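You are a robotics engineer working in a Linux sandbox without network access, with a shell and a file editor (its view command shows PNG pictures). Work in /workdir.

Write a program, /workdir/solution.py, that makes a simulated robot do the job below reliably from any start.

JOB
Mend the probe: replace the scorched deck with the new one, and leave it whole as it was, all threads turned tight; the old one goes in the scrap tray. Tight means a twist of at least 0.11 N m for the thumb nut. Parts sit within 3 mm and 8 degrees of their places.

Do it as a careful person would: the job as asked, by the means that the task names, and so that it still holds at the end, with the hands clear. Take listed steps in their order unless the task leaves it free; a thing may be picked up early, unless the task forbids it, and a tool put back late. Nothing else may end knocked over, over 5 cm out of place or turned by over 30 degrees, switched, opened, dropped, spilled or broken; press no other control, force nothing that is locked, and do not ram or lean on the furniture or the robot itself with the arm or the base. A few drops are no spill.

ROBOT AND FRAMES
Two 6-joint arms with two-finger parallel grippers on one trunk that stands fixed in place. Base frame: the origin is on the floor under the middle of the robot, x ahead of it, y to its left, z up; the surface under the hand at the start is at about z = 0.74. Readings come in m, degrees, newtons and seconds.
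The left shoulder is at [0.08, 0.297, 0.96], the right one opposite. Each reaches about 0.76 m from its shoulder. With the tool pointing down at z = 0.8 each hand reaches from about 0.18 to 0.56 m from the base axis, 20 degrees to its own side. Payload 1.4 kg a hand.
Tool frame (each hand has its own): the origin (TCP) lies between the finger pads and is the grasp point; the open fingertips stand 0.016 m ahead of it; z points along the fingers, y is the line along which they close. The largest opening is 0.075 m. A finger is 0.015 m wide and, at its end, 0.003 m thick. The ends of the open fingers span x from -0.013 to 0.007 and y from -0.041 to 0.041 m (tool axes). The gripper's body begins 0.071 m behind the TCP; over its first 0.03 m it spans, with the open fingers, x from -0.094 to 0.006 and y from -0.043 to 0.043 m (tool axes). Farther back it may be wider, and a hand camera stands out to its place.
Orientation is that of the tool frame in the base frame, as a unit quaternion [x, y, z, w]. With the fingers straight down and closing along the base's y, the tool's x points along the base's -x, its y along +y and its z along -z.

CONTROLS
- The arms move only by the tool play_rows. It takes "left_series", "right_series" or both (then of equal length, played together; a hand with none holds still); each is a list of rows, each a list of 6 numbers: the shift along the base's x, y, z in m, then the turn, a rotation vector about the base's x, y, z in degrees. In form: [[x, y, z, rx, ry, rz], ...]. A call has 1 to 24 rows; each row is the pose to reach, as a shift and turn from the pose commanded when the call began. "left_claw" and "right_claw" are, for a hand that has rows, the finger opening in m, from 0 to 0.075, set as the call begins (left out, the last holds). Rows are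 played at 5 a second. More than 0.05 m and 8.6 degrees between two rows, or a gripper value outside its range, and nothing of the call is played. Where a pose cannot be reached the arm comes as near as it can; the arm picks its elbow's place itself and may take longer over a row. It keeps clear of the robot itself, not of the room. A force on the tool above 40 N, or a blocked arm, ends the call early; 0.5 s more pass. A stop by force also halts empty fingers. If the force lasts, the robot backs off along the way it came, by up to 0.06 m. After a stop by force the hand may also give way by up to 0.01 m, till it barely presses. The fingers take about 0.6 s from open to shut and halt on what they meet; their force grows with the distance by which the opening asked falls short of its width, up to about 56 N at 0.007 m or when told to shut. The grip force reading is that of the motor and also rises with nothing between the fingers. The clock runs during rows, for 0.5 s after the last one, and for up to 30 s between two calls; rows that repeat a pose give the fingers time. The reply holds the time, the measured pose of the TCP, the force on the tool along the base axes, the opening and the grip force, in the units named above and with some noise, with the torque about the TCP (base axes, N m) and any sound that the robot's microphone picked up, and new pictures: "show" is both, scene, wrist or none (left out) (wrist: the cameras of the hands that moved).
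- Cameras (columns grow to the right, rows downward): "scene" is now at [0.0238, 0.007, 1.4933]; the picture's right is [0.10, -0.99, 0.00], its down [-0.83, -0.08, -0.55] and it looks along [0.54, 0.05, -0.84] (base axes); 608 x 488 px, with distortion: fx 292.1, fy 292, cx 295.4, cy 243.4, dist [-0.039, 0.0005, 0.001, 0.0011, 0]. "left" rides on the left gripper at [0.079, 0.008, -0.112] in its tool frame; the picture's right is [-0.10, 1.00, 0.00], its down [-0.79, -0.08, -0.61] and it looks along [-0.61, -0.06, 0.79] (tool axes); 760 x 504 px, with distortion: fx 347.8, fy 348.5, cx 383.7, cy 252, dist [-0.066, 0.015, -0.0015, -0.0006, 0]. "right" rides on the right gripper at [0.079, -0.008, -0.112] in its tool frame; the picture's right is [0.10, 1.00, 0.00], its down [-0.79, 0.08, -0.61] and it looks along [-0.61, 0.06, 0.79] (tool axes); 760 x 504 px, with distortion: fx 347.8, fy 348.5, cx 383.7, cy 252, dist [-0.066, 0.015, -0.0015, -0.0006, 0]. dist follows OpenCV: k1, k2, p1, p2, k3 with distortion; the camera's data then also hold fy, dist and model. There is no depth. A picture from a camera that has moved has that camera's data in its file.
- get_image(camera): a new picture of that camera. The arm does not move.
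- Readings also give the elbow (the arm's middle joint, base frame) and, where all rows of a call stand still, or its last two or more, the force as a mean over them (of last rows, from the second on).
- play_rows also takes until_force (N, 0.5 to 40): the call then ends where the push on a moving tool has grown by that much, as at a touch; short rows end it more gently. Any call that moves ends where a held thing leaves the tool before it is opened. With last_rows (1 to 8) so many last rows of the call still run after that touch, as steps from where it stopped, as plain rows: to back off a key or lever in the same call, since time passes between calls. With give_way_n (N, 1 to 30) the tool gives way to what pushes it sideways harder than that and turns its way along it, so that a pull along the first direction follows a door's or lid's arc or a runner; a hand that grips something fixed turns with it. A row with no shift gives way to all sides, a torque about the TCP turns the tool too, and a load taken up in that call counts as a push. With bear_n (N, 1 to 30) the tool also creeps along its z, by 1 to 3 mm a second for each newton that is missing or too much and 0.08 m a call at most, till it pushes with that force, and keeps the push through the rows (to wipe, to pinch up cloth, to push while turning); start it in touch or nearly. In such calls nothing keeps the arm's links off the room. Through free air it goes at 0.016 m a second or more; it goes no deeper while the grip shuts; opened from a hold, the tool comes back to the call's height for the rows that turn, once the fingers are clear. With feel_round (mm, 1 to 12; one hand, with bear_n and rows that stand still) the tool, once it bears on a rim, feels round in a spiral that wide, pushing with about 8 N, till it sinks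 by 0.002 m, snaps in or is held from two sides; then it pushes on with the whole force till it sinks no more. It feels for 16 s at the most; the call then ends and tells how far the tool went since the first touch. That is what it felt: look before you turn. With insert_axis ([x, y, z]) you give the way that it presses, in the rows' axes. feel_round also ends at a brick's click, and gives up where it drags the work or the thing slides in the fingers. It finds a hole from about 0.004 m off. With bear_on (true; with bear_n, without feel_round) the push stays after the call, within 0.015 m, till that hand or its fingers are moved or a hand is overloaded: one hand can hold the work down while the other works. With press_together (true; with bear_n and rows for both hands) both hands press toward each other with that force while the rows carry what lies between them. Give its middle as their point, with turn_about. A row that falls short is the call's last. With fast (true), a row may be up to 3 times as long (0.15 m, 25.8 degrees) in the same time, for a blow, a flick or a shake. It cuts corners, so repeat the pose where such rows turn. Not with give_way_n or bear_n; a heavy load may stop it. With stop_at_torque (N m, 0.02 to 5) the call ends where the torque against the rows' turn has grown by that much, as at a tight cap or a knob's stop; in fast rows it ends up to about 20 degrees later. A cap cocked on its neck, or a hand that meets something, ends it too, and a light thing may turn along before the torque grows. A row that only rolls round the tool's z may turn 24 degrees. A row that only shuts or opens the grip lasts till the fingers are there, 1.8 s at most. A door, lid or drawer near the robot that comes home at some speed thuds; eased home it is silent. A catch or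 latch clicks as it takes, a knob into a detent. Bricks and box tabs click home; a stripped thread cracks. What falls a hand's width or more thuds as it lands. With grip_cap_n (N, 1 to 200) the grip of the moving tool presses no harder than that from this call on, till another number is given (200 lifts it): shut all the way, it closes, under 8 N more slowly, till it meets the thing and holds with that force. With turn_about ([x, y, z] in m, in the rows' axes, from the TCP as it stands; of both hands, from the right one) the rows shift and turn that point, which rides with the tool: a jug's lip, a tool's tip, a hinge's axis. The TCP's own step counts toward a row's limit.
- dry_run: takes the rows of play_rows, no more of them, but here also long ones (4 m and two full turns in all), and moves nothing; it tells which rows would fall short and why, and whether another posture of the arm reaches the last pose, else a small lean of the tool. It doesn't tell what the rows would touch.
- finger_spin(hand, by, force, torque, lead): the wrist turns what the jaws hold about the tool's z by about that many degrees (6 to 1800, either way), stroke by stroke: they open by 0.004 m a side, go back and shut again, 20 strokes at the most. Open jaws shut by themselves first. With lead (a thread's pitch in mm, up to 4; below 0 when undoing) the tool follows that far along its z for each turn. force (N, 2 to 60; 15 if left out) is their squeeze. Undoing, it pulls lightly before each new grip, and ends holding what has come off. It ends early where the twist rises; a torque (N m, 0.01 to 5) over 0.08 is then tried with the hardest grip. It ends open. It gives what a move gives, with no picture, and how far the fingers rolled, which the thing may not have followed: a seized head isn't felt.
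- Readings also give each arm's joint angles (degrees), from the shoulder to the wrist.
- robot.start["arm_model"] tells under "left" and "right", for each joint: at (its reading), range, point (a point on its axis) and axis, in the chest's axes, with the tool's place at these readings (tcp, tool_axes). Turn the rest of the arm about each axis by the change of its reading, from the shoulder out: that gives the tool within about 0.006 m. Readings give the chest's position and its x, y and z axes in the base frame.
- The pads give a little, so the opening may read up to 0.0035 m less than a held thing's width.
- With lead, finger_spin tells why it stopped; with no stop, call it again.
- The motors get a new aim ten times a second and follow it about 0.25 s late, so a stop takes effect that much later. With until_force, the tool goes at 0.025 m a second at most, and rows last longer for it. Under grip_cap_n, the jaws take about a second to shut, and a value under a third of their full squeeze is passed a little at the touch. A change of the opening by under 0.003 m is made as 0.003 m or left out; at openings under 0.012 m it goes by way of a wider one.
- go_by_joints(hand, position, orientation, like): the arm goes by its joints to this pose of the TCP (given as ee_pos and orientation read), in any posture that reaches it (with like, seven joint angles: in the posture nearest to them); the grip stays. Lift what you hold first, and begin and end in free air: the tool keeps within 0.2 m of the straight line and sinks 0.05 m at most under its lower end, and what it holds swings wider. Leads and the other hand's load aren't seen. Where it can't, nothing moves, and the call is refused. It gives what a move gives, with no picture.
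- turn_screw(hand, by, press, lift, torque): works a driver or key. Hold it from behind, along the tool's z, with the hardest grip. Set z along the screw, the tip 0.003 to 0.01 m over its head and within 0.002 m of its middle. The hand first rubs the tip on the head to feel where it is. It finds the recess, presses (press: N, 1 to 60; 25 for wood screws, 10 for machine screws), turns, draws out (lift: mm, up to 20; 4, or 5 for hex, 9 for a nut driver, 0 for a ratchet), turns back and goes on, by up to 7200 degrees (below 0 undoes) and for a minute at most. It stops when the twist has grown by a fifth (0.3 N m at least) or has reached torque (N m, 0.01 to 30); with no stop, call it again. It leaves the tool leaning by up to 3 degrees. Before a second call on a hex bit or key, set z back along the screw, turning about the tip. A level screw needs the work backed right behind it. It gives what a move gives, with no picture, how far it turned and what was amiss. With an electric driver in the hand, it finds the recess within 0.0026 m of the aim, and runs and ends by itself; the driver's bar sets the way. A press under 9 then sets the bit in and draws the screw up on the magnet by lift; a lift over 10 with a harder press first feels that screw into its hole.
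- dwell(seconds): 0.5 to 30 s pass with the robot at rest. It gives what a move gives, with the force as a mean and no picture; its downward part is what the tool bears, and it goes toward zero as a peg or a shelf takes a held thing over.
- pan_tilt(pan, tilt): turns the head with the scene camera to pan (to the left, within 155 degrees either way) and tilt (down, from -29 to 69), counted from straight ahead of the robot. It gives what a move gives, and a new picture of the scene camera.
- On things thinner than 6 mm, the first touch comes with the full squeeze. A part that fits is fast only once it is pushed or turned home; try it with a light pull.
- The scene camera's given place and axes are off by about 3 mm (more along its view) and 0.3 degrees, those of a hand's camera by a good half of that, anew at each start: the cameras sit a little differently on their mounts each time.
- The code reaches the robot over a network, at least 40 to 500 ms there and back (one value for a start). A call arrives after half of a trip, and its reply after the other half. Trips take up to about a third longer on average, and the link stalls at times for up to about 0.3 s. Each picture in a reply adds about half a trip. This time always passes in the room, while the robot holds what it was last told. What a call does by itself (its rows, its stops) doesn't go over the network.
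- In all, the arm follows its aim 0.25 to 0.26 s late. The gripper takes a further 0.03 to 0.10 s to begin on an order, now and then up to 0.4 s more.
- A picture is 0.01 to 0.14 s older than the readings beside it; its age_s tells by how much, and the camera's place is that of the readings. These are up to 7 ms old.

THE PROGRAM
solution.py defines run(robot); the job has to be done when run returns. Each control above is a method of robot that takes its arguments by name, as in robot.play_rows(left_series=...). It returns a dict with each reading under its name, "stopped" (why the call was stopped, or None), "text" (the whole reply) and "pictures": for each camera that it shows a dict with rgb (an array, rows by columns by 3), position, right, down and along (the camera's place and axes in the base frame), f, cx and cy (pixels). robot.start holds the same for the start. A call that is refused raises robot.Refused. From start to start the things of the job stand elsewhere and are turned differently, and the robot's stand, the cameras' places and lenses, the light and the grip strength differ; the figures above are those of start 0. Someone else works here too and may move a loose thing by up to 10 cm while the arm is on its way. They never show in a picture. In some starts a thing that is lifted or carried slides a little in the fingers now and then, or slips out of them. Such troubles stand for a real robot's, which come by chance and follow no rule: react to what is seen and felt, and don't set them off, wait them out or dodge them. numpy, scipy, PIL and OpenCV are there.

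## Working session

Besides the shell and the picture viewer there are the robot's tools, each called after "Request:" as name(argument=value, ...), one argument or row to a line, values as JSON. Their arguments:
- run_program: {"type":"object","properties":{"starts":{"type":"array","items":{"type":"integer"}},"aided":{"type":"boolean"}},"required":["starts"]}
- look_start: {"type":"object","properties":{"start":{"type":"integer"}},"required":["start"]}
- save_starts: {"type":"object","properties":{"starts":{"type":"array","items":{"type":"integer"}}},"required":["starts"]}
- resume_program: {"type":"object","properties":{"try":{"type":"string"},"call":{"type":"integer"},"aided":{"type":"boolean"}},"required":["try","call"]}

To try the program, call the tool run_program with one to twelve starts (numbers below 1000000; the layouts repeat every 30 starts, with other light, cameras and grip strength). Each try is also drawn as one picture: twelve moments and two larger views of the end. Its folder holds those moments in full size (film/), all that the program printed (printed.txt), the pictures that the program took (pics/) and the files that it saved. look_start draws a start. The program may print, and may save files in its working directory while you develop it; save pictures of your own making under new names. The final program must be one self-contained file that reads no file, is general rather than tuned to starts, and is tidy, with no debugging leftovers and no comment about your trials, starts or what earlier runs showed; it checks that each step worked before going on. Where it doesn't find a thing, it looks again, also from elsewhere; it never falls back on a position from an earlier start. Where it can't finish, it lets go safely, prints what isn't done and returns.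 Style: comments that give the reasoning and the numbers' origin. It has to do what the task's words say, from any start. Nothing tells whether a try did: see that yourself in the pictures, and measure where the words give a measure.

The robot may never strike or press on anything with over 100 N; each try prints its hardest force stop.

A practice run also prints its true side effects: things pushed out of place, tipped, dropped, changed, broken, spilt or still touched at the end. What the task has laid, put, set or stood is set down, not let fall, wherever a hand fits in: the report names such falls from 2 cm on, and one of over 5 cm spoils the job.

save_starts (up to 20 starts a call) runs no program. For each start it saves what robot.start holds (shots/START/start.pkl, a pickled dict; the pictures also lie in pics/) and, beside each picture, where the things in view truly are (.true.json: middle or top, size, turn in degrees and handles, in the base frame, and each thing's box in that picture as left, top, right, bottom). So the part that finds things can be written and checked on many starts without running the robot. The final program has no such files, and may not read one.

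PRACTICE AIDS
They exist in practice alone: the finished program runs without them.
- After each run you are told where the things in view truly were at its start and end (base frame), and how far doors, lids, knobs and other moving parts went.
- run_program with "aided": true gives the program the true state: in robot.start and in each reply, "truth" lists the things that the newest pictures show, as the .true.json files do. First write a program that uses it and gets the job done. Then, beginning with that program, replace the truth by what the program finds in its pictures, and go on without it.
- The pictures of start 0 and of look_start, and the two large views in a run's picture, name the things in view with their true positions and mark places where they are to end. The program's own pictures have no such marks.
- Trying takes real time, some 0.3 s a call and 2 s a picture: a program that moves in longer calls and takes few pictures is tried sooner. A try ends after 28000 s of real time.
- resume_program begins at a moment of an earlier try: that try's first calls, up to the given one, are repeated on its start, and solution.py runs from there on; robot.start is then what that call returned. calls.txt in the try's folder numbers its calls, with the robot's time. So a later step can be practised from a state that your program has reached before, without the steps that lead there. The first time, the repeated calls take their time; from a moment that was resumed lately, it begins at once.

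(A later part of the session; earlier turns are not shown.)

```bash
cd /workdir && cat src/c_parts.py src/d_arm.py
```

```text
# ---------------------------------------------------------------------------------------------
# The things of the job. Sizes are measured on close pictures of them; a thing's origin is the
# middle of its underside, and a deck's x points at its key hole.
# ---------------------------------------------------------------------------------------------

BASE_TOP, KEY_TOP, ROD_TOP = 0.030, 0.094, 0.124  # above the table
WEIGHT = 4  # N, of the whole probe, by the arms' readings; single parts are too light to matter
KEY_ARM, HOLE = 17, 2.8  # mm: from the rod to the key rod; the radius of the holes for the rod


def circle(radius, z):
    a = np.linspace(0, 2 * np.pi, 24, endpoint=False)
    return np.c_[radius * np.cos(a), radius * np.sin(a), 0 * a + z]


class Part:
    """In mm: radius and face of its disc, its whole height, its underside's height in the probe, and
    the height over its underside at which the fingertips hold it. squeeze in N; pitch of the hand
    that takes it off the probe or puts it on."""

    def __init__(self, name, hue, radius, face, top, seat, grip, squeeze, pitch=0):
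        self.name, self.hue, self.squeeze, self.pitch = name, hue, squeeze, pitch
        self.radius, self.face, self.top, self.seat, self.grip = np.array([radius, face, top, seat, grip]) * MM
        self.keyed = name.endswith("deck")
        self.p, self.R = None, np.eye(3)
        self.home = None  # the yaw at which it sat in the probe
        self.fallen = False  # or may have: true from when it is dropped until it is seen standing

    @property
    def width(self):
        return 2 * self.radius

    @property
    def opening(self):
        return min(self.width + 0.02, 0.075)

    def draw(self, shape, z=0.0, marks=True):
        """Add the part's edges to a shape, its underside z mm up."""
        r, face = self.radius / MM, z + self.face / MM
        if self.name == "shell":
            return shape.ring(r, face).ring(26, face).ring(r, z).flank(r, z, face)
        shape.solid(r, z, face).ring(r, face).ring(r, z).flank(r, z, face)
        if self.keyed:
            shape.solid(6, face, z + 18).ring(6, z + 18).ring(HOLE, z)
            if marks:
                shape.ring(2.1, face, DARK, x=KEY_ARM).box(-4.2, 7.8, 9.4, 18.4, face + 1.4)
        elif self.name == "nut":  # it mirrors its surroundings: at times only its hole shows, or its face
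            shape.ring(r, face)
            for end in (z, face) * 4:
                shape.ring(HOLE, end)
        elif marks:
            shape.ring(HOLE, face, DARK)
        return shape

    def shape(self, marks=True):
        return self.draw(Shape(), marks=marks or not self.keyed)

    def candidates(self, view, xy, reach, floor=0.0):
        return [(p + floor * UP, np.eye(3)) for radius in [self.radius] + [HOLE * MM] * (self.name == "nut")
                for p in find_discs(view, xy, reach, radius, floor + self.face, self.hue)]

    def merit(self, view, fit):
        """How sure a fit is, by its outline and by the end that faces the camera."""
        upper = (view.t - fit.p) @ fit.R[:, 2] > 0

        def colours(*radii):
            return view.sample(view.px(fit.p + np.vstack([circle(r * MM, self.face * upper) for r in radii]) @ fit.R.T))

        if self.name == "nut":  # where its rim hardly shows, its hole is plainly darker than its face
            return fit.good + 0.25 - 0.4 * min(np.median(colours(1)) / np.median(colours(7)), 1)
        if self.keyed and self.fallen:  # hub, chips and lettering take up a third of its top; its underside is plain
            face = colours(5, 8, 11, 14)
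            usual = np.median(face, axis=0)
            return fit.good - 0.5 * (upper != (np.mean(norm(face - usual, axis=1) > 0.25 * norm(usual)) > 0.12))
        return fit.good

    def corners(self):
        return np.vstack([circle(self.radius, 0), circle(self.radius, self.face), self.top * UP])

    def hull(self):
        return self.p + self.corners() @ self.R.T

    def foot(self, p, R):
        """Where the grip is reckoned from in this pose. A fallen part is taken by its middle, and the pads
        meet a part 5 mm above the fingertips."""
        return p + self.fallen * (self.face / 2 * R[:, 2] - (self.grip + 0.005) * UP)

    def gap(self, points):
        """How far these points are from the part."""
        return np.hypot(np.maximum(apart(points, self.p) - self.radius, 0),
                        np.maximum(points[..., 2] - self.p[2] - self.top, 0))


class Probe(Part):
    """The base with the parts that are on it. It is carried by the nut."""

    def __init__(self, decks, shell, lid, nut):
        super().__init__("probe", RED, 29, 112, 131, 0, 117, 200)
        self.stack, self.shell, self.lid, self.nut = [*decks, shell, lid, nut], shell, lid, nut

    @property
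    def width(self):
        return (self.shell if self.fallen else self.nut).width

    def shape(self, marks=True):
        shape = Shape().solid(29, 0, 30).ring(29, 0, DARK).flank(29, 0, 30, DARK)
        if self.fallen:
            shape.flank(29, 30, 102)
        if self.lid in self.stack:
            return self.lid.draw(shape.solid(29, 30, 102), 102, marks=False)
        if self.shell in self.stack:
            return shape.solid(29, 30, 84).ring(25, 94).ring(6, 102).flank(2.5, 102, 120)
        for deck in self.stack:
            deck.draw(shape, deck.seat / MM, marks=False)
        return shape.ring(29, 30).flank(2.5, 30 + 18 * len(self.stack), 120)

    def candidates(self, view, xy, reach, floor=0.0):
        discs = [(part.radius, part.seat + part.face, part.hue) for part in self.stack if part.hue is not None]
        radius, face, hue = discs[-1] if discs else (self.radius, BASE_TOP, None)
        return [(p, np.eye(3)) for p in find_discs(view, xy, reach, radius, face, hue)]


class Tray:
    name, hue, keyed, fallen, radius, top, floor = "scrap tray", RED, False, False, 0.05, 0.025, 0.004
    HALF = np.array([0.065, 0.05])  # to its corner posts; the inside is 4 mm less

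    def __init__(self):
        self.p, self.R = None, np.eye(3)

    def shape(self, marks=True):
        return Shape().block(64, 49, 23, RED).box(-61, 61, -46, 46, 23)

    def candidates(self, view, xy, reach, floor=0.0):
        """The pose at which its rectangle covers the most red, with the least red around it."""
        cell = 0.004
        points, colours, seen = view.from_above(xy, reach + 0.1, 0.015, cell)
        red = ((view.likeness(colours, RED) - 0.5) * seen).astype(np.float32)
        offsets = np.moveaxis(np.mgrid[-26:27, -26:27], 0, -1) * cell
        best = []
        for yaw in range(0, 180, 6):
            beyond = (np.abs(offsets @ turned(yaw)[:2, :2]) - self.HALF).max(-1)
            inside, frame = beyond < 0, (beyond > 0.004) & (beyond < 0.02)
            kernel = (inside / inside.sum() - 0.5 * frame / frame.sum()).astype(np.float32)
            score = cv2.filter2D(red, -1, kernel, borderType=cv2.BORDER_CONSTANT) * (apart(points, xy) < reach)
            best.append((score.max(), at(points.reshape(-1, 3)[score.argmax()]), turned(yaw)))
        score, p, R = max(best, key=lambda found: found[0])
        return [(p, R)] if score > 0.2 else []

    def merit(self, view, fit):
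        return fit.good + 0.15  # its thin walls and its label leave much of its outline unmet

    def hull(self):
        return self.p + lattice([-1, 1], [-1, 1], [0, 1]) * np.r_[self.HALF, self.top] @ self.R.T

    def contains(self, part):
        return (np.abs((part.p - self.p) @ self.R)[:2] < self.HALF - part.radius + 0.005).all()

    def gap(self, points):
        """How far these points are from the walls."""
        local = (points - self.p) @ self.R
        beyond = np.abs(local[..., :2]) - self.HALF
        aside = norm(np.maximum(beyond, 0), axis=-1) + np.maximum(-beyond.max(-1) - 0.004, 0)
        return np.hypot(aside, np.maximum(local[..., 2] - self.top, 0))


def find_thing(view, thing, reach, floor, doubt, free):
    """The best fit near where the thing was, at a place that is free. A camera that looks nearly level judges
    distance poorly at first, so unless the fit is good it is tried again more widely."""
    shape, (height, tilt) = thing.shape(marks=False), doubt
    starts = [(at(thing.p, floor), turned(yaw_of(thing.R)))]
    starts += [(p, R) for p, R in thing.candidates(view, thing.p, reach, floor) if free(p)]
    fits = []
    for side, spans in ((1 + height, (10, 4)), (8, (24, 8))):
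        fits += [Fit(view, shape, p, R, (side, height, tilt, 5), spans) for p, R in starts]
        best = max(fits, key=lambda fit: thing.merit(view, fit) * fit.edges.share ** 0.5)
        if best.good > 0.8:
            break
    return best


def find_fallen(view, part, reach, doubt, free, toward):
    """The best fit of a part that lies on its side, or of a deck upside down, which rests on its hub, level
    or leaning by 23 degrees. Of a part whose ends are alike, the one that points at this yaw counts as its top."""
    def best(starts):
        fits = [Fit(view, shape, p, R, (5, doubt[0], doubt[1] + 5 * part.keyed, 8)) for p, R in starts]
        return max(fits, key=lambda fit: part.merit(view, fit))

    shape, middle = part.shape(marks=False), at(part.hull().mean(0))
    last = [(part.p, part.R)] * int(tilt_of(part.R) > 60)
    if last and part.merit(view, fit := best(last)) > 0.7:
        return fit
    span = 180 if part.keyed or isinstance(part, Probe) else 90
    rests = [(90, yaw) for yaw in range(-span, span, 10)]
    rests += [(180, 0), *((157, yaw) for yaw in range(0, 360, 45))] * part.keyed
    poses = []
    for tilt, yaw in rests:
        R = turned(toward + yaw) @ rot([0, rad(tilt), 0])
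        corners = part.corners() @ R.T
        poses.append((-np.r_[corners.mean(0)[:2], corners[:, 2].min()], R))
    tiles = [p for p in middle + 0.04 * lattice(range(-4, 5), range(-4, 5), [0]) if apart(p, middle) < reach + 0.02]
    return best([(p, R) for p, R in sweep(view, shape, tiles, poses) if free(p)] + last or [(middle, poses[0][1])])


def key_yaw(view, p, R, hue):
    """By how much a deck's key hole is turned from R's x. Seen from the hub, the black chip lies to the
    left of that hole, the bright can to its right and the lettering opposite."""
    yaws = rad(np.arange(0, 360, 2.0))[:, None]

    def patch(xs, ys, z):
        x, y = (g.ravel() * MM for g in np.meshgrid(xs, ys))
        local = np.stack(np.broadcast_arrays(x * np.cos(yaws) - y * np.sin(yaws),
                                             x * np.sin(yaws) + y * np.cos(yaws), z * MM), -1)
        return view.sample(view.px(p + local @ R.T))

    around = patch([13.5, 20.5], [-1, 0, 1], 10)
    plain = np.median(around.reshape(-1, 3), axis=0)

    def coloured(colours):
        return np.clip((colours / colours.mean(-1, keepdims=True).clip(5) - 1) @ hue
                       / ((plain / plain.mean() - 1) @ hue), 0, 1).mean(1)

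    def bright(colours):
        return colours.mean((1, 2))

    along = np.linspace(-3.5, 6.5, 6)
    chip, can = patch(along, [11, 14, 17], 11), patch(along, [-11, -14, -17], 12.5)
    beside = patch([-7, 10], [-17, -14, -11, 11, 14, 17], 10)
    hole = patch([16, 17, 18], [-1, 0, 1], 10)
    score = (2 * coloured(beside) - coloured(chip) - coloured(can) + coloured(around)
             - np.clip(bright(hole) / bright(around), 0.4, 1.1))
    return float(deg(yaws[score.argmax(), 0]))


# ---------------------------------------------------------------------------------------------
# An arm: joint-space aims that allow for friction, and a model of where the tool truly is
# ---------------------------------------------------------------------------------------------

JOINTS = [0, 1, 3, 4, 5, 6]  # of the seven angles read, the third never moves
# Measured in free air: by how much each joint stops short of its aim, and N m per radian of lag.
LAG = rad([0.2, 0.75, 0.5, 0.55, 0.45, 0.4])
STIFFNESS = np.array([80.0, 80, 80, 10, 10, 10])
# A finger's outline as the hand's camera sees it: tool x, outward from the pad, tool z.
FINGER = MM * np.array([(6.7, 22.2, -47.9), (6.6, 7.2, -11.8), (6.5, 2.4, 15.5), (5.8, 0, 15.6),
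                        (-4.4, 0, 15.6), (-16.6, 0, 2.1), (-34.5, 1, -17.8)])
# Points on the hand, to keep it off things: its body and wrist, its camera, and one finger.
BODY = MM * np.vstack([lattice([-94, -61, -27, 6], [-45, -15, 15, 45], [-71, -105, -140, -180]),
                       lattice([-95, -70], [-45, -15, 15, 45], [-51]),
                       lattice([64, 94], [-23, 0, 23], [-97, -127]), [(40, 0, -105)]])
FINGER_SKIN = np.vstack([FINGER, MM * np.array([(-4.4, 3, 15.6), (-16.6, 4, 2.1), (6.6, 5, 2), (6.6, 15, -30),
                                                (-15, 9, -15), (-52, 4, -39), (-20, 15, -40), (7, 30, -62)])])


def hand_points(R, opening):
    finger = FINGER_SKIN + [0, opening / 2, 0]
    return np.vstack([BODY, finger, finger * [1, -1, 1]]) @ R.T


class Arm:
    def __init__(self, robot, side):
        self.robot, self.side = robot, side
        model, chest = robot.start["arm_model"][side], np.array(robot.start["chest position"])
        self.q0, limits = rad(np.array(model["at"])[JOINTS]), rad(np.array(model["range"])[JOINTS])
        self.middle, self.half = limits.mean(1), np.ptp(limits, axis=1) / 2
        self.points, self.axes = np.array(model["point"])[JOINTS] + chest, unit(np.array(model["axis"])[JOINTS])
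        self.p0 = np.array(model["tcp"]) + chest
        self.R0 = Rotation.from_matrix(np.array(model["tool_axes"]).T).as_matrix()
        self.shoulder, self.outward = self.points[0, :2], np.sign(self.points[0, 1])
        wrist = self.points[5] + self.axes[5] * ((self.points[4] - self.points[5]) @ self.axes[5])
        self.wrist = self.R0.T @ (wrist - self.p0)  # where the last two axes meet
        self.links = np.r_[apart(self.points[1], self.shoulder), norm(np.diff([*self.points[1:4], wrist], axis=0), axis=1)]
        angles = self.plane_angles(self.p0, self.R0)
        self.signs = np.sign(self.plane_angles(*self.forward(self.q0 + 0.01)[:2]) - angles)
        self.zeros = self.q0 - self.signs * angles
        # What the readings miss: six joint offsets and the sag of three joints; then the place of the
        # thing being watched. A Kalman filter learns them from things that stand upright on the table.
        self.x = np.zeros(11)
        self.P = np.diag(np.r_[rad([1.5, 1, 1, 1.5, 1.5, 2, 0.3, 0.3, 0.7]), 0, 0] ** 2)
        self.other = self.watched = self.held = self.in_hand = None
        self.load = 0.0
        self.read(robot.start)
        self.aim, self.aim_known = self.q.copy(), False
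        view = View(robot.start["pictures"][side])
        self.eye_R, self.eye_t = self.R.T @ view.R, self.R.T @ (view.t - self.p)
        self.find_own_camera(view)

    def forward(self, q):
        """Tool position, orientation and Jacobian."""
        R, t, axes, points = np.eye(3), np.zeros(3), [], []
        for axis, point, turn in zip(self.axes, self.points, rot(self.axes * (q - self.q0)[:, None])):
            axes.append(R @ axis)
            points.append(R @ point + t)
            t, R = t + R @ (point - turn @ point), R @ turn
        p = R @ self.p0 + t
        return p, R @ self.R0, np.vstack([np.cross(axes, p - np.array(points)).T, np.transpose(axes)])

    def error_terms(self, q):
        """How the nine unknowns bend the joints; sag grows with the lever that gravity has."""
        terms = np.eye(6, 9)
        terms[1:4, 6:] = np.diag(self.forward(q)[2][2, 1:4] / 0.3)
        return terms

    def true_pose(self, q):
        return self.forward(q + self.error_terms(q) @ self.x[:9])

    def plane_angles(self, p, R):
        """The joints by plane geometry, but for their zeros and signs; the elbow's is 0 out of reach."""
        ahead, upper, fore, hand = self.links
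        wrist = p + R @ self.wrist - np.r_[self.shoulder, self.points[1, 2]]
        bearing = np.arctan2(wrist[1], wrist[0])
        across = np.cos(bearing) * R[1] - np.sin(bearing) * R[0]
        slope = np.arctan2(np.cos(bearing) * R[0, 2] + np.sin(bearing) * R[1, 2], R[2, 2]) % (2 * np.pi)
        x, z = np.hypot(*wrist[:2]) - ahead - hand * np.sin(slope), wrist[2] - hand * np.cos(slope)
        bend = np.arccos(np.clip((x * x + z * z - upper ** 2 - fore ** 2) / (2 * upper * fore), -1, 1))
        lean = np.arctan2(x, z) - np.arctan2(fore * np.sin(bend), upper + fore * np.cos(bend))
        return np.array([bearing, lean, bend, slope - lean - bend, np.arcsin(across[2]), np.arctan2(*across[:2])])

    def reach(self, p, R):
        """Rough joint angles for a pose, or None if it is out of reach. The elbow stays bent by 12
        degrees, and 2 degrees of each range are left for the lead of the aims."""
        angles = self.plane_angles(p, R)
        q = self.zeros + self.signs * angles
        return q if angles[2] > rad(12) and (np.abs(q - self.middle) < self.half - rad(2)).all() else None

    def solve(self, p, R):
        """The readings at which the tool truly has this pose."""
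        q = self.reach(p, R)
        if q is None:
            raise Trouble(f"{np.round(p, 3)} is out of the {self.side} arm's reach")
        p1, R1, J = self.forward(q)
        q = q + np.linalg.solve(J, np.r_[p - p1, rotvec(R @ R1.T)])
        return q - self.error_terms(q) @ self.x[:9]

    def carried(self):
        """The pose of the held part."""
        return self.p + self.R @ self.in_hand[0], self.R @ self.in_hand[1]

    def note_grip(self, p, R):
        self.in_hand = self.R.T @ (p - self.p), self.R.T @ R

    def holding(self, p, heading, pitch=None):
        """The tool's pose, at this heading, that holds its part upright at p; or, given the hand's pitch,
        with its lowest corner on the table and its middle over p."""
        if pitch is None:
            R = turned(heading - heading_of(self.in_hand[1].T)) @ self.in_hand[1].T
            return p - R @ self.in_hand[0], R
        R = orient(heading, pitch)
        corners = (self.in_hand[0] + self.held.corners() @ self.in_hand[1].T) @ R.T
        return p - np.r_[corners.mean(0)[:2], corners[:, 2].min()], R

    def held_as(self):
        """The pitch of the hand, and the part's yaw from its heading, when the held part is upright."""
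        return pitch_of(self.in_hand[1].T), wrap(-heading_of(self.in_hand[1].T))

    def bearing(self, xy):
        return deg(np.arctan2(*(xy[:2] - self.shoulder)[::-1]))

    def read(self, reply):
        """Joint angles come to 0.1 degree and the TCP to 0.1 mm; the two together give finer angles."""
        get = lambda name: np.array(reply[f"{self.side}_{name}"])
        q = rad(get("joint angles")[JOINTS])
        p, R, J = self.forward(q)
        turn = rotvec(Rotation.from_quat(get("orientation")).as_matrix() @ R.T)
        self.q = q + np.linalg.lstsq(np.vstack([J[:3] / 5e-5, J[3:] / 6e-4, np.eye(6) / 5e-4]),
                                     np.r_[(get("ee_pos") - p) / 5e-5, turn / 6e-4, np.zeros(6)], rcond=None)[0]
        self.opening, self.force, self.torque = float(get("opening")), get("force"), get("ft_torque")
        self.p, self.R, self.J = self.true_pose(self.q)
        self.reply = reply

    def jump(self, q):
        """In free air only. go_by_joints takes an absolute pose, so after it the aim is known again."""
        p, R, _ = self.forward(q)
        self.read(self.robot.go_by_joints(hand=self.side, position=p.tolist(),
                                          orientation=Rotation.from_matrix(R).as_quat().tolist()))
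        self.aim, self.aim_known = q, True

    def rows(self, a, b, limit):
        """The way from the joint angles a to b, in steps that shift and turn the tool by less than the limit."""
        (p0, R0, _), (p1, R1, _) = self.forward(a), self.forward(b)
        stops = np.linspace(a, b, int(max(np.array([norm(p1 - p0), norm(rotvec(R1 @ R0.T))]) / limit)) + 2)
        return [b] if len(stops) == 2 else [row for step in zip(stops, stops[1:]) for row in self.rows(*step, limit)]

    def play(self, aims, opening=None, squeeze=None, fast=False, look=False):
        """Pass through these joint aims, a row or more for each. With look, return the camera's view."""
        limit = np.array([0.05, rad(8.6)]) * (2.9 if fast else 0.97)
        aims = np.array([*aims] + [aims[-1]] * look)  # a still row lets the arm settle for the picture
        aims = self.middle + np.clip(aims - self.middle, rad(0.5) - self.half, self.half - rad(0.5))
        rows = [row for step in zip([self.aim, *aims], aims) for row in self.rows(*step, limit)]
        while rows:
            batch, rows = rows[:24], rows[24:]
            p0, R0, _ = self.forward(self.aim)
            series = [np.r_[p - p0, deg(rotvec(R @ R0.T))].tolist() for p, R, _ in map(self.forward, batch)]
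            options = {f"{self.side}_claw": opening, "grip_cap_n": squeeze, "fast": fast or None,
                       "show": "wrist" if look and not rows else None}
            self.read(self.robot.play_rows(**{f"{self.side}_series": series},
                                           **{k: v for k, v in options.items() if v is not None}))
            self.aim = batch[-1]
            if self.reply["stopped"]:
                # A stop resets both arms' aims. The forces read are the motors' own, so they tell where to.
                for arm in (self, self.other):
                    arm.read(self.reply)
                    arm.aim, arm.aim_known = arm.q - arm.J.T @ np.r_[arm.force, arm.torque] / STIFFNESS, False
                raise Trouble(f"the {self.side} arm was stopped: {self.reply['stopped']}")
        return self.view(self.reply) if look else None

    def lead(self, path, press=0.0):
        """Aims for a path of joint angles: ahead by the lag of each joint that moves, and by what
        the joints must yield to the load and to a push of so many newtons straight down."""
        n, lift = len(path) - 1, self.load - press
        return [b + np.clip((b - a) * n / rad(0.3), -1, 1) * LAG + self.forward(b)[2][2] * lift / STIFFNESS
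                for a, b in zip(path, path[1:])]

    def path(self, poses):
        return [self.q, *(self.solve(p, R) for p, R in poses)]

    def go(self, p, R=None, step=0.02, **options):
        """Move the tool along a straight line, so far in each row."""
        turn = rotvec((self.R if R is None else R) @ self.R.T)
        n = int(max(norm(p - self.p) / step, norm(turn) / rad(7))) + 1
        poses = [(self.p + (p - self.p) * k / n, rot(turn * k / n) @ self.R) for k in range(1, n + 1)]
        return self.play(self.lead(self.path((self.toward(p, R), R) for p, R in poses)), **options)

    def settle(self, p, R, side=0.001, height=0.0015, tries=5):
        """The joints stick and slip, so that a move lands about 1 mm off at random and a move of that
        size does nothing. Come in anew, from above and aside, until one lands well."""
        shift = np.zeros(3)
        for k in range(tries):
            miss = p - self.p
            if norm(miss[:2]) < side and abs(miss[2]) < height:
                return
            way = []
            if norm(miss) < 0.006:
                across = R[:, 1] * np.sign(miss @ R[:, 1]) * (abs(miss @ R[:, 1]) > 0.6 * side)
                way = [(p + 0.007 * UP - 0.003 * across, R)] * 2
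                shift += 0.5 * miss * (k > 0)
            start = way[0][0] if way else self.p
            n = int(norm(p - start) / 0.008) + 2
            way += [(start + (p + shift - start) * i / n, R) for i in range(1, n + 1)]
            self.play(self.lead(self.path(way)))

    def toward(self, p, R):
        """p, drawn back toward the shoulder as far as reach demands."""
        inward = unit(np.r_[self.shoulder - p[:2], 0])
        points = (p + back * inward for back in np.arange(0, 0.2, 0.004))
        return next((point for point in points if self.reach(point, R) is not None), p)

    def above(self, p, R, height):
        """The way from p up to this height."""
        levels = np.linspace(p[2], max(p[2], height), max(int(np.ceil((height - p[2]) / 0.028)), 0) + 1)
        return [self.toward(np.r_[p[:2], z], R) for z in levels]

    def column(self, p, R, height):
        return [self.solve(point, R) for point in self.above(p, R, height)]

    def rise(self, height):
        if self.p[2] < height - 0.005:
            self.play(self.lead(self.column(self.p + 0.004 * UP, self.R, height + 0.001)) or [self.aim])
        if not self.aim_known:
            self.jump(self.q)

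    def travel(self, p, R, height, **options):
        """Up to this height, across by the joints (which meets no limit on the way), and down to p."""
        down = self.column(p, R, height)[::-1]
        self.rise(height)
        start, end = self.q, down[0]
        n = int(max(norm(self.true_pose(end)[0] - self.p) / 0.035, np.abs(end - start).max() / rad(7))) + 1
        across = [start + (end - start) * k / n for k in range(n + 1)]
        for k, q in enumerate(across):
            p1, R1, _ = self.true_pose(q)
            if 0 < k < n and p1[2] < height - 0.005:
                across[k] = self.column(p1, R1, height)[-1]
        return self.play(self.lead(across) + [end] * (len(down) > 1) + self.lead(down), **options)

    def roll(self, p, start, end, press=0.0, lift=0.0):
        """Aims that turn the upright hand about p from one heading to another, and the last angles.
        The TCP lies 40 mm off the wrist's axis, so all joints take part."""
        n = max(int(np.ceil(abs(end - start) / 24)), 1)
        path = self.path([(p + lift * UP * min(1, (n - k) / 2), orient(start + (end - start) * k / n))
                          for k in range(n + 1)])[1:]
        return self.lead(path[:1] * 2, press) + self.lead(path, press), path[-1]

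    def hold(self, rows=1, **options):
        return self.play([self.aim] * rows, **options)

    def relax(self, rows=1, load=0.0, **options):
        """Aim where the arm is, so that it pushes on nothing; from now on it bears a load of so many newtons."""
        self.load = load
        return self.play(self.lead([self.q] * 2) * rows, **options)

    def grips(self, width):
        return abs(self.opening - width + 0.001) < 0.003  # the pads give by about a millimetre

    def view(self, reply):
        view = View(reply["pictures"][self.side])
        view.R, view.t = self.R @ self.eye_R, self.p + self.R @ self.eye_t
        for sign in (1, -1):
            finger = np.vstack([FINGER, MM * np.array([(7, 30, -62), (7, 2, -62), (-70, 2, -60)])])
            corners = self.p + ((finger + [0, self.opening / 2, 0]) * [1, sign, 1]) @ self.R.T
            view.block(corners[1:7])
            view.block(corners[[0, 1, 6, 7, 8, 9]])
        view.blocked[345:] = 1  # from this row on the gripper's body fills the picture
        return view

    def find_own_camera(self, view):
        """The camera sits up to a few mm from where it is said to; the fingers' outline shows where."""
        shape = Shape()
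        for sign in (1, -1):
            corners = (FINGER + [0, self.opening / 2, 0]) * [1, sign, 1] / MM
            for a, b in zip(corners, corners[1:]):
                shape.line(*(a, b)[::sign], DARK)
        fit = Fit(view, shape, self.p, self.R, (3, 3, 0.01, 0.01), (16, 5))
        if fit.good > 0.6:
            self.eye_t = self.eye_t - self.R.T @ (fit.p - self.p)

    def errors(self, p):
        """How the nine unknowns shift and tilt what the camera sees at p."""
        return np.vstack([self.J[:3] + np.cross(self.J[3:].T, p - self.p).T, self.J[3:5]])

    def doubt(self, p):
        """Of height (mm) and tilt (degrees) seen at p: twice what the filter doubts, and a little more."""
        H = self.errors(p) @ self.error_terms(self.q)
        spread = 2 * np.sqrt(np.diag(H @ self.P[:9, :9] @ H.T))
        return 2 + spread[2] / MM, 0.7 + deg(spread[3:].max())

    def learn(self, view, fit, thing, height=0.0):
        """The fit is of a thing that stands upright, so high over the table, and has not moved since
        it became the watched one. Correct the model by it, and the view and the fit to match."""
        if thing is not self.watched:
            self.watched, self.x[9:] = thing, fit.p[:2]
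            self.P[9:], self.P[:, 9:] = 0, 0
            self.P[9, 9] = self.P[10, 10] = 0.02 ** 2
        moves = self.errors(fit.p)
        H = np.c_[moves @ self.error_terms(self.q), -np.eye(5, 2)]
        miss = np.r_[at(self.x[9:], height) - fit.p, np.cross(fit.R[:, 2], UP)[:2]]
        # Noise: the fit's (neighbouring edge points err alike, hence the 9), backlash, and the model's.
        noise = (np.linalg.inv(fit.edges.information / 9 + np.diag([0.05 ** -2] * 3 + [0.3 ** -2] * 3))[:5, :5]
                 + moves @ np.diag(rad([0.1, 0.07, 0.05, 0.06, 0.1, 0.12]) ** 2) @ moves.T
                 + np.diag(np.r_[0.3 * MM, 0.3 * MM, 0.8 * MM, rad([0.1, 0.1])] ** 2))
        S = H @ self.P @ H.T + noise
        self.surprise = miss @ np.linalg.solve(S, miss)
        if self.surprise > 30:  # five standard deviations: the thing has moved or does not stand upright
            log("   SURPRISE %.0f" % self.surprise, miss * 1e3)
            self.watched = None
            return
        gain = self.P @ H.T @ np.linalg.inv(S)
        self.x, self.P = self.x + gain @ miss, self.P - gain @ S @ gain.T
        p, R = self.p, self.R
        self.p, self.R, self.J = self.true_pose(self.q)
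        for posed, place in ((view, "t"), (fit, "p")):
            setattr(posed, place, self.p + self.R @ R.T @ (getattr(posed, place) - p))
            posed.R = self.R @ R.T @ posed.R
```

```bash
cd /workdir && cat src/e_plan.py src/f_job.py
```

```text
# ---------------------------------------------------------------------------------------------
# Choosing grips and places. Costs are in rough units of "one drawback": 90 degrees of swing of
# the hand from straight out, 20 degrees of pitch, or 0.2 m more to travel.
# ---------------------------------------------------------------------------------------------

SWINGS = (0, 20, -20, 45, -45, 70, -70, 95, -95)
STEEPEST = np.array([-32, 49])  # pitched any more, the hand's body or its camera would meet the table
PITCHES = (0, 15, 27, 37, 44, 49)


def anyhow(arm, pitch, twist):
    """The goal of a part for which any grip will do."""
    return 0.0


def overpitch(pitch):
    return abs(pitch - np.clip(pitch, *STEEPEST))


def grip_point(part, p, R):
    """Where the TCP must be for the pads to meet the part, standing at p, just above the fingertips."""
    pad = MM * np.array([-4 * R[2, 0], 0, 11.5])
    lowest = (FINGER[2:5] * [1, 0, 1] @ R[2]).min()
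    return np.r_[p[:2] - (R @ pad)[:2], p[2] + part.grip - lowest]


def hindrance(arm, part, p, swing, pitch, others, opening=None):
    """The cost of having the hand on a part at p, for a stretched arm and for things that stand close;
    infinite if the arm can't get there or would come within 8 mm of something on its way down."""
    R = orient(arm.bearing(p) + swing, pitch)
    tcp = grip_point(part, p, R)
    if arm.reach(tcp + 0.006 * unit(np.r_[tcp[:2] - arm.shoulder, 0]), R) is None:  # 6 mm to spare
        return np.inf
    way = np.array(arm.above(tcp, R, TABLE + 0.17 + part.fallen * (0.01 + part.face / 2)))
    if arm.reach(way[-1], R) is None:
        return np.inf
    points = way[:, None] + hand_points(R, opening or part.opening)
    if (points[..., 0] < np.where(points[..., 2] < 0.87, 0.18, 0.145)).any():  # the robot's own body
        return np.inf
    least = min([thing.gap(points).min() for thing in others if thing is not part], default=1)
    stretch = max(40 - deg(arm.plane_angles(tcp, R)[2]), 0) / 25
    return np.inf if least < 0.008 else max(0.025 - least, 0) / 0.006 + stretch


# ---------------------------------------------------------------------------------------------
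# The bench: what stands where, and how things are found, taken and stood somewhere
# ---------------------------------------------------------------------------------------------

class Bench:
    def __init__(self, robot):
        self.robot = robot
        self.arms = self.worker, self.helper = Arm(robot, "left"), Arm(robot, "right")
        self.worker.other, self.helper.other = self.helper, self.worker
        # The lowest deck is taken with the hand leaning back, or the rod would meet the hand's body.
        self.old = Part("scorched deck", GREEN, 25, 10, 18, 30, 2, 30, pitch=-12)
        self.new = Part("new deck", GREEN, 25, 10, 18, 30, 2, 30, pitch=-12)
        self.decks = [Part("camera deck", PURPLE, 25, 10, 18, 48, 2, 30),
                      Part("compass deck", BLUE, 25, 10, 18, 66, 2, 30),
                      Part("radio deck", YELLOW, 25, 10, 18, 84, 2, 30)]
        self.shell = Part("shell", None, 29, 72, 72, 30, 50, 15)
        self.lid = Part("lid", RED, 29, 10, 10, 102, 2.5, 30)
        self.nut = Part("nut", None, 11.7, 14, 14, 117, 1.5, 30)
        self.probe, self.tray = Probe([self.old, *self.decks], self.shell, self.lid, self.nut), Tray()
        self.stack, self.on_table = self.probe.stack, [self.probe, self.new, self.tray]
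        self.table = None

    def others(self, thing):
        return [other for other in self.on_table if other is not thing and other.p is not None
                and not (other is self.probe and thing in self.stack)]

    def holder(self, part):
        return next((arm for arm in self.arms if arm.held is part), None)

    # ----- Seeing

    def survey(self, things, pan=0):
        """With the hands out of the way, map the table and find these things by the scene camera.
        Returns those that it does not find."""
        for arm in self.arms:
            self.rest(arm)
        view = View(self.robot.pan_tilt(pan=pan, tilt=56)["pictures"]["scene"])
        self.table, missing = Table(view), []
        for thing in things:
            fits = [Fit(view, thing.shape(marks=False), p, R, (5, 3, 0.3, 5), (4,))
                    for p, R in thing.candidates(view, AHEAD, 0.55)
                    if -thing.radius - 0.04 < self.table.room(p) < 0.005
                    and all(apart(p, other.p) > 0.035 for other in self.others(thing))]
            fit = max(fits, key=lambda fit: fit.good, default=None)
            log("survey", thing.name, [(f.p[:2] * 1e3, round(f.good, 2)) for f in fits])
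            if fit is None or thing.merit(view, fit) < (0.5 if thing is self.tray else 0.55):
                note(view, fit, "survey " + thing.name, None)
                missing.append(thing)
            else:
                thing.p, thing.R = at(fit.p), turned(yaw_of(fit.R)) if thing is self.tray else thing.R
        return missing

    def locate(self, arm, view, thing, reach=0.045, floor=0.0):
        """Find a thing that stands within reach of where it was, so high up, in a hand's picture.
        Returns by how much it stands higher than that."""
        for other in self.others(thing):
            if other not in (self.tray, self.shell) and (other.p - view.t) @ view.R[:, 2] > 0.05:
                view.block(other.hull())

        def free(p):
            return thing is not self.nut or self.tray.gap(p) > 0.005  # the tray's label has round letters

        fit = find_thing(view, thing, reach, floor, arm.doubt(thing.p), free)
        note(view, fit, "locate " + thing.name, thing.p)
        if thing.fallen and (thing.merit(view, fit) < 0.8 or tilt_of(thing.R) > 60):
            lying = find_fallen(view, thing, reach, arm.doubt(thing.p), free, arm.bearing(thing.p) + 180)
            note(view, lying, "fallen " + thing.name, thing.p)
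            log("   merits %.2f %.2f" % (thing.merit(view, fit), thing.merit(view, lying)))
            if thing.merit(view, lying) > max(thing.merit(view, fit), 0.55):
                thing.p, thing.R = lying.p, lying.R
                return 0.0
        if thing.merit(view, fit) < 0.55:
            raise Lost(thing)
        if thing.fallen and tilt_of(thing.R) > 5:
            thing.R = np.eye(3)
        thing.fallen = False
        if thing.keyed:
            R = fit.R @ turned(key_yaw(view, fit.p, fit.R, thing.hue))
            fit = Fit(view, thing.shape(), fit.p, R, (1, 1, arm.doubt(thing.p)[1], 3), (3,))
            note(view, fit, "keyed " + thing.name, thing.p)
        excess = fit.p[2] - TABLE - floor
        if thing is not self.tray:
            arm.learn(view, fit, thing, floor)
        thing.p = fit.p
        if thing.keyed or thing is self.tray:
            thing.R = turned(yaw_of(fit.R))
        return excess

    def search(self, thing):
        """Look for a thing that is hidden or has been moved or dropped: with a hand's camera from several
        sides, and in between with the scene camera. That one is too far off to tell the nut or the shell."""
        if thing.p is None:  # the one place that the scene camera does not see is behind the probe
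            thing.p = at(AHEAD) if self.probe.p is None else at(self.probe.p + 0.08 * unit(self.probe.p * [1, 1, 0]))
        for swing, pan in ((0, 0), (60, 20), (-60, -20)):
            for arm in sorted(self.arms, key=lambda arm: apart(thing.p, arm.shoulder)):
                # From 0.06 m before it and 0.19 m up, the picture takes in 0.13 m all round it.
                yaw = arm.bearing(thing.p) + swing
                pitch = np.clip(250 * (apart(thing.p, arm.shoulder) - 0.38), 0, 25)
                p, R = at(thing.p - turned(yaw) @ [0.06 + 0.006 * pitch, 0, 0], 0.19), orient(yaw, pitch)
                if arm.held is None and arm.reach(p, R) is not None:
                    view, arm.watched = self.travel(arm, p, R, opening=0.075, look=True), None
                    for reach in (0.04, 0.14):
                        with suppress(Lost):
                            self.locate(arm, view, thing, reach)
                            return
                    break
            if thing.hue is not None and not self.survey([thing], pan) and not thing.fallen:
                return
        thing.fallen = thing is not self.tray and (thing is not self.probe or self.nut in self.stack)
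        raise Trouble(f"the {thing.name} is nowhere to be seen on the table")

    def see_held(self, arm, view):
        """Find the held part in the fingers, in which it may have slid."""
        part, (p, R) = arm.held, arm.carried()
        fit = Fit(view, part.shape(), p, R, (2, 2, 1, 2))
        if fit.good < 0.6:
            fit = max(fit, Fit(view, part.shape(), p, R, (6, 6, 8, 8), (22, 10, 4)), key=lambda fit: fit.good)
        note(view, fit, "held " + part.name, p)
        if arm.opening < part.width - 0.005:
            raise Trouble(f"the {part.name} is not in the fingers")
        part.p, part.R = (fit.p, fit.R) if fit.good > 0.45 else (p, R)
        arm.note_grip(part.p, part.R)
        if part is not self.shell:
            view.block(part.hull())

    # ----- Moving, gripping and setting down

    def travel_height(self, arm):
        """Of the TCP, for the fingers and all that hangs from them to pass 20 mm over the probe."""
        hang = 0.017 if arm.held is None else max(0.017, norm(arm.in_hand[0]) + 0.005)
        return TABLE + self.probe.top + 0.02 + hang

    def travel(self, arm, p, R, **options):
        self.rest(arm.other)
        return arm.travel(p, R, self.travel_height(arm), **options)

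    def rest(self, arm):
        """Out to the side, where the arm hides nothing and is not in the other's way."""
        R = orient(40 * arm.outward)
        p = at(np.r_[arm.shoulder, 0] - 0.25 * R[:, 0], 0.24)
        if norm(arm.p - p) > 0.03:
            arm.travel(p, R, self.travel_height(arm))

    def close_on(self, arm, part, R, look, higher=0.0):
        """Come down on a part, looking again on the way, for it may be moved at any time; then grip it."""
        def target():
            return grip_point(part, part.foot(part.p, part.R) + higher * UP, R)

        look(arm.go(target() + 0.02 * UP, R, look=True))
        for _ in range(3):
            arm.settle(target(), R, 0.0015)
            look(arm.hold(look=True))
            if norm((target() - arm.p) / [0.0028, 0.0028, 0.0018]) < 1:
                break
        arm.note_grip(part.p, part.R)
        view = arm.relax(5, opening=0.0, squeeze=min(part.squeeze, 30) if part.fallen else part.squeeze, look=True)
        log("   shut", part.name, (target() - arm.p) * 1e3, arm.opening)
        arm.watched = None
        if not arm.grips(part.width):
            arm.relax(3, opening=part.opening)
            raise Trouble(f"the fingers missed the {part.name}")
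        arm.held, arm.load = part, WEIGHT * (part is self.probe)
        (self.stack if part in self.stack else self.on_table).remove(part)
        self.see_held(arm, view)

    def release(self, arm, opening=None):
        part, (p, R) = arm.held, arm.carried()
        part.p, part.R = p, R if part.fallen else turned(yaw_of(R))
        arm.relax(3, opening=opening or part.opening)
        arm.held = arm.watched = None

    def set_down(self, arm, p, heading, pitch=None, opening=None):
        """Stand the held part at p, which is just below it, and look that it stands."""
        part, (tcp, R) = arm.held, arm.holding(p, heading, pitch)
        for depth in (0.004, 0.010, 0.016):
            arm.go(tcp - depth * UP, R, step=0.006)
            log("   down", (arm.p - tcp) * 1e3, arm.force)
            if arm.p[2] > tcp[2] - depth + 0.0025:  # the arm stops short: the part stands
                break
        if arm.p[2] > tcp[2] + 0.008:
            self.table.take(p, part.radius + 0.01)
            raise Trouble(f"something lies where the {part.name} was to go")
        self.release(arm, opening)
        self.on_table.append(part)
        lift = 0.035 + 0.06 * abs(R[2, 0])  # the camera of a pitched hand is low, and would not see into the tray
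        view = arm.play(arm.lead(arm.column(arm.p, arm.R, arm.p[2] + lift)), look=True)
        self.locate(arm, view, part, 0.025, p[2] - TABLE)

    def fetch(self, part, goal):
        """Get a part into a hand so that it can go on to its goal, by way of other places if need be."""
        for _ in range(10):
            arm = self.holder(part)
            if arm is not None:
                if goal(arm, *arm.held_as()) < np.inf:
                    return arm
                self.park(arm, goal)
            p, yaw = part.p, yaw_of(part.R)
            grip = self.best_grip(part, p, yaw, goal) or self.best_grip(part, p, yaw, anyhow)
            if grip is None:
                raise Trouble(f"no hand can get at the {part.name}")
            _, arm, swing, pitch = grip
            log("PICK", part.name, arm.side, swing, pitch, part.p * 1e3, "cost %.1f" % grip[0])
            R = orient(arm.bearing(p) + swing, pitch)
            view = self.travel(arm, grip_point(part, p, R) + 0.05 * UP, R, opening=part.opening, look=True)
            self.locate(arm, view, part)
            if apart(part.p, p) < 0.012 and abs(wrap(yaw_of(part.R) - yaw)) < 10:  # else the choice is made anew
                self.close_on(arm, part, R, lambda view: self.locate(arm, view, part, 0.012))
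        raise Trouble(f"the {part.name} can't be brought into the right grip")

    def park(self, arm, goal):
        """Stand the held part near the probe, so that it can be taken from there for its goal."""
        part, (pitch, twist) = arm.held, arm.held_as()
        spots = self.free_spots(part, 0.022)
        spots = spots[(apart(spots, arm.shoulder) > 0.19) & (apart(spots, self.worker.shoulder) < 0.47)]

        def surcharge(p, swing):
            cost = hindrance(arm, part, p, swing, pitch, self.others(part))
            grip = self.best_grip(part, p, arm.bearing(p) + swing + twist, goal) if cost < np.inf else None
            return cost + 0.3 * grip[0] if grip else np.inf

        best = cheapest([(apart(p, self.probe.p) / 0.2 + abs(swing) / 180 + max(0.05 - self.table.room(p), 0) / 0.04,
                          p, swing) for p in spots for swing in SWINGS], surcharge)
        if best is None:
            raise Trouble(f"there is no room on the table for the {part.name}")
        _, p, swing = best
        log("PARK", part.name, arm.side, swing, p * 1e3, "cost %.1f" % best[0])
        heading = arm.bearing(p) + swing
        self.see_held(arm, self.travel(arm, *arm.holding(p + 0.02 * UP, heading), look=True))
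        self.set_down(arm, p, heading)

    def stand_up(self, part):
        """Right a fallen part. The hand takes it pitched one way and sets it down pitched the other way,
        which turns it by up to 90 degrees; so a deck upside down goes by way of its rim."""
        for _ in range(8):
            if not part.fallen:
                return
            arm, p, axis = self.holder(part), part.foot(part.p, part.R), part.R[:, 2]
            if arm is not None:
                self.lay_down(arm)
                continue
            grip = self.righting_grip(part, part.p, part.R)
            if grip is None:
                break
            _, arm, swing, pitch = grip
            log("RIGHT", part.name, arm.side, swing, pitch, p * 1e3, axis, "cost %.1f" % grip[0])
            R = orient(arm.bearing(p) + swing, pitch)
            self.locate(arm, self.travel(arm, grip_point(part, p, R) + 0.05 * UP, R, opening=part.opening, look=True), part)
            if part.fallen and apart(part.foot(part.p, part.R), p) < 0.015 and norm(part.R[:, 2] - axis) < 0.15:
                self.close_on(arm, part, R, lambda view: self.locate(arm, view, part, 0.012))
        raise Trouble(f"the {part.name} has fallen over and can't be stood up")

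    def lay_down(self, arm):
        """Set a fallen part down as far righted as this grip allows: upright, on its side, or as it lay."""
        part, upright = arm.held, arm.held_as()[0]
        pitches = [upright - np.sign(upright) * tilt for tilt in (0, 90, 180)]
        pitch = next((pitch for pitch in pitches if overpitch(pitch) < 15), 0)
        stands = pitch == upright
        pitch = np.clip(pitch, *STEEPEST + (0 if stands else [-9, 7]))  # on its rim a deck is held 20 mm higher
        spots = self.free_spots(part, 0.022 + part.face / 4)[::5]

        def surcharge(p, swing):
            tcp, R = arm.holding(p, arm.bearing(p) + swing, pitch)
            pose = tcp + R @ arm.in_hand[0], R @ arm.in_hand[1]
            cost = self.awkward(arm, part, part.foot(*pose), swing, pitch)
            if stands or cost == np.inf:
                return cost
            grip = self.righting_grip(part, *pose)
            return cost + 0.3 * grip[0] if grip else np.inf

        best = cheapest([(apart(p, part.p) / 0.2 + abs(swing) / 180 + max(0.06 - self.table.room(p), 0) / 0.02, p, swing)
                         for p in spots for swing in SWINGS], surcharge)
        if best is None:
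            raise Trouble(f"there is no room on the table for the {part.name}")
        _, p, swing = best
        log("LAY", part.name, arm.side, swing, pitch, upright, p * 1e3, "cost %.1f" % best[0])
        heading = arm.bearing(p) + swing
        self.see_held(arm, self.travel(arm, *arm.holding(p + 0.02 * UP, heading, pitch), look=True))
        self.set_down(arm, p, heading, pitch)

    # ----- Choosing

    def awkward(self, arm, part, p, swing, pitch):
        """The hindrance of a hand that may come so low that it needs bare table under its body too."""
        R = orient(arm.bearing(p) + swing, pitch)
        points = grip_point(part, p, R) + hand_points(R, part.opening)
        low = points[(points[:, 2] < TABLE + 0.04) & (apart(points, p) > 0.07)]
        return hindrance(arm, part, p, swing, pitch, self.others(part)) + 4 * (self.table.room(low) < 0).any()

    def righting_grip(self, part, p, R):
        """The cheapest (cost, arm, swing, pitch) to take a fallen part: the fingers close across its axis,
        and what a stroke can't right is a drawback for every 10 degrees."""
        foot, options = part.foot(p, R), []
        for arm in self.arms:
            along = deg(np.arctan2(R[1, 2], R[0, 2])) - arm.bearing(foot)
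            for swing in SWINGS if tilt_of(R) > 170 else wrap(along + np.array([0, 180])):
                for pitch in (*STEEPEST, 0, 27):
                    left = overpitch(pitch_of(R.T @ orient(arm.bearing(foot) + swing, pitch)))
                    options.append((abs(swing) / 90 + left / 10 + (arm is self.helper), arm, swing, pitch))
        return cheapest(options, lambda arm, swing, pitch: self.awkward(arm, part, foot, swing, pitch))

    def best_grip(self, part, p, yaw, goal):
        """The cheapest (cost, arm, swing, pitch) to take a part that stands so. goal(arm, pitch, twist) is
        the cost of what is to be done with it then; twist is the part's yaw from the hand's heading."""
        options = [(abs(swing) / 90 + abs(pitch) / 20 + (arm is self.helper)
                    + goal(arm, pitch, wrap(yaw - arm.bearing(p) - swing)), arm, swing, pitch)
                   for arm in self.arms for swing in SWINGS for pitch in {part.pitch, *PITCHES}]

        def surcharge(arm, swing, pitch):
            tips = p + np.outer([1, -1], turned(arm.bearing(p) + swing)[:, 1]) * (part.radius + 0.03)
            cramped = np.sum(self.table.room(tips) < -0.005) * (part is not self.probe)
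            return cramped + hindrance(arm, part, p, swing, pitch, self.others(part))

        return cheapest([option for option in options if option[0] < np.inf], surcharge)

    def free_spots(self, part, gap):
        """Where the part would stand on bare table, this far from everything else, and farther from
        the two things that the hand must get at while all the rest stands about."""
        spots = self.table.spots(part.radius + 0.008)
        for other in self.others(part):
            spots = spots[other.gap(spots) > part.radius + gap + 0.03 * (other in (self.probe, self.new))]
        return spots
```

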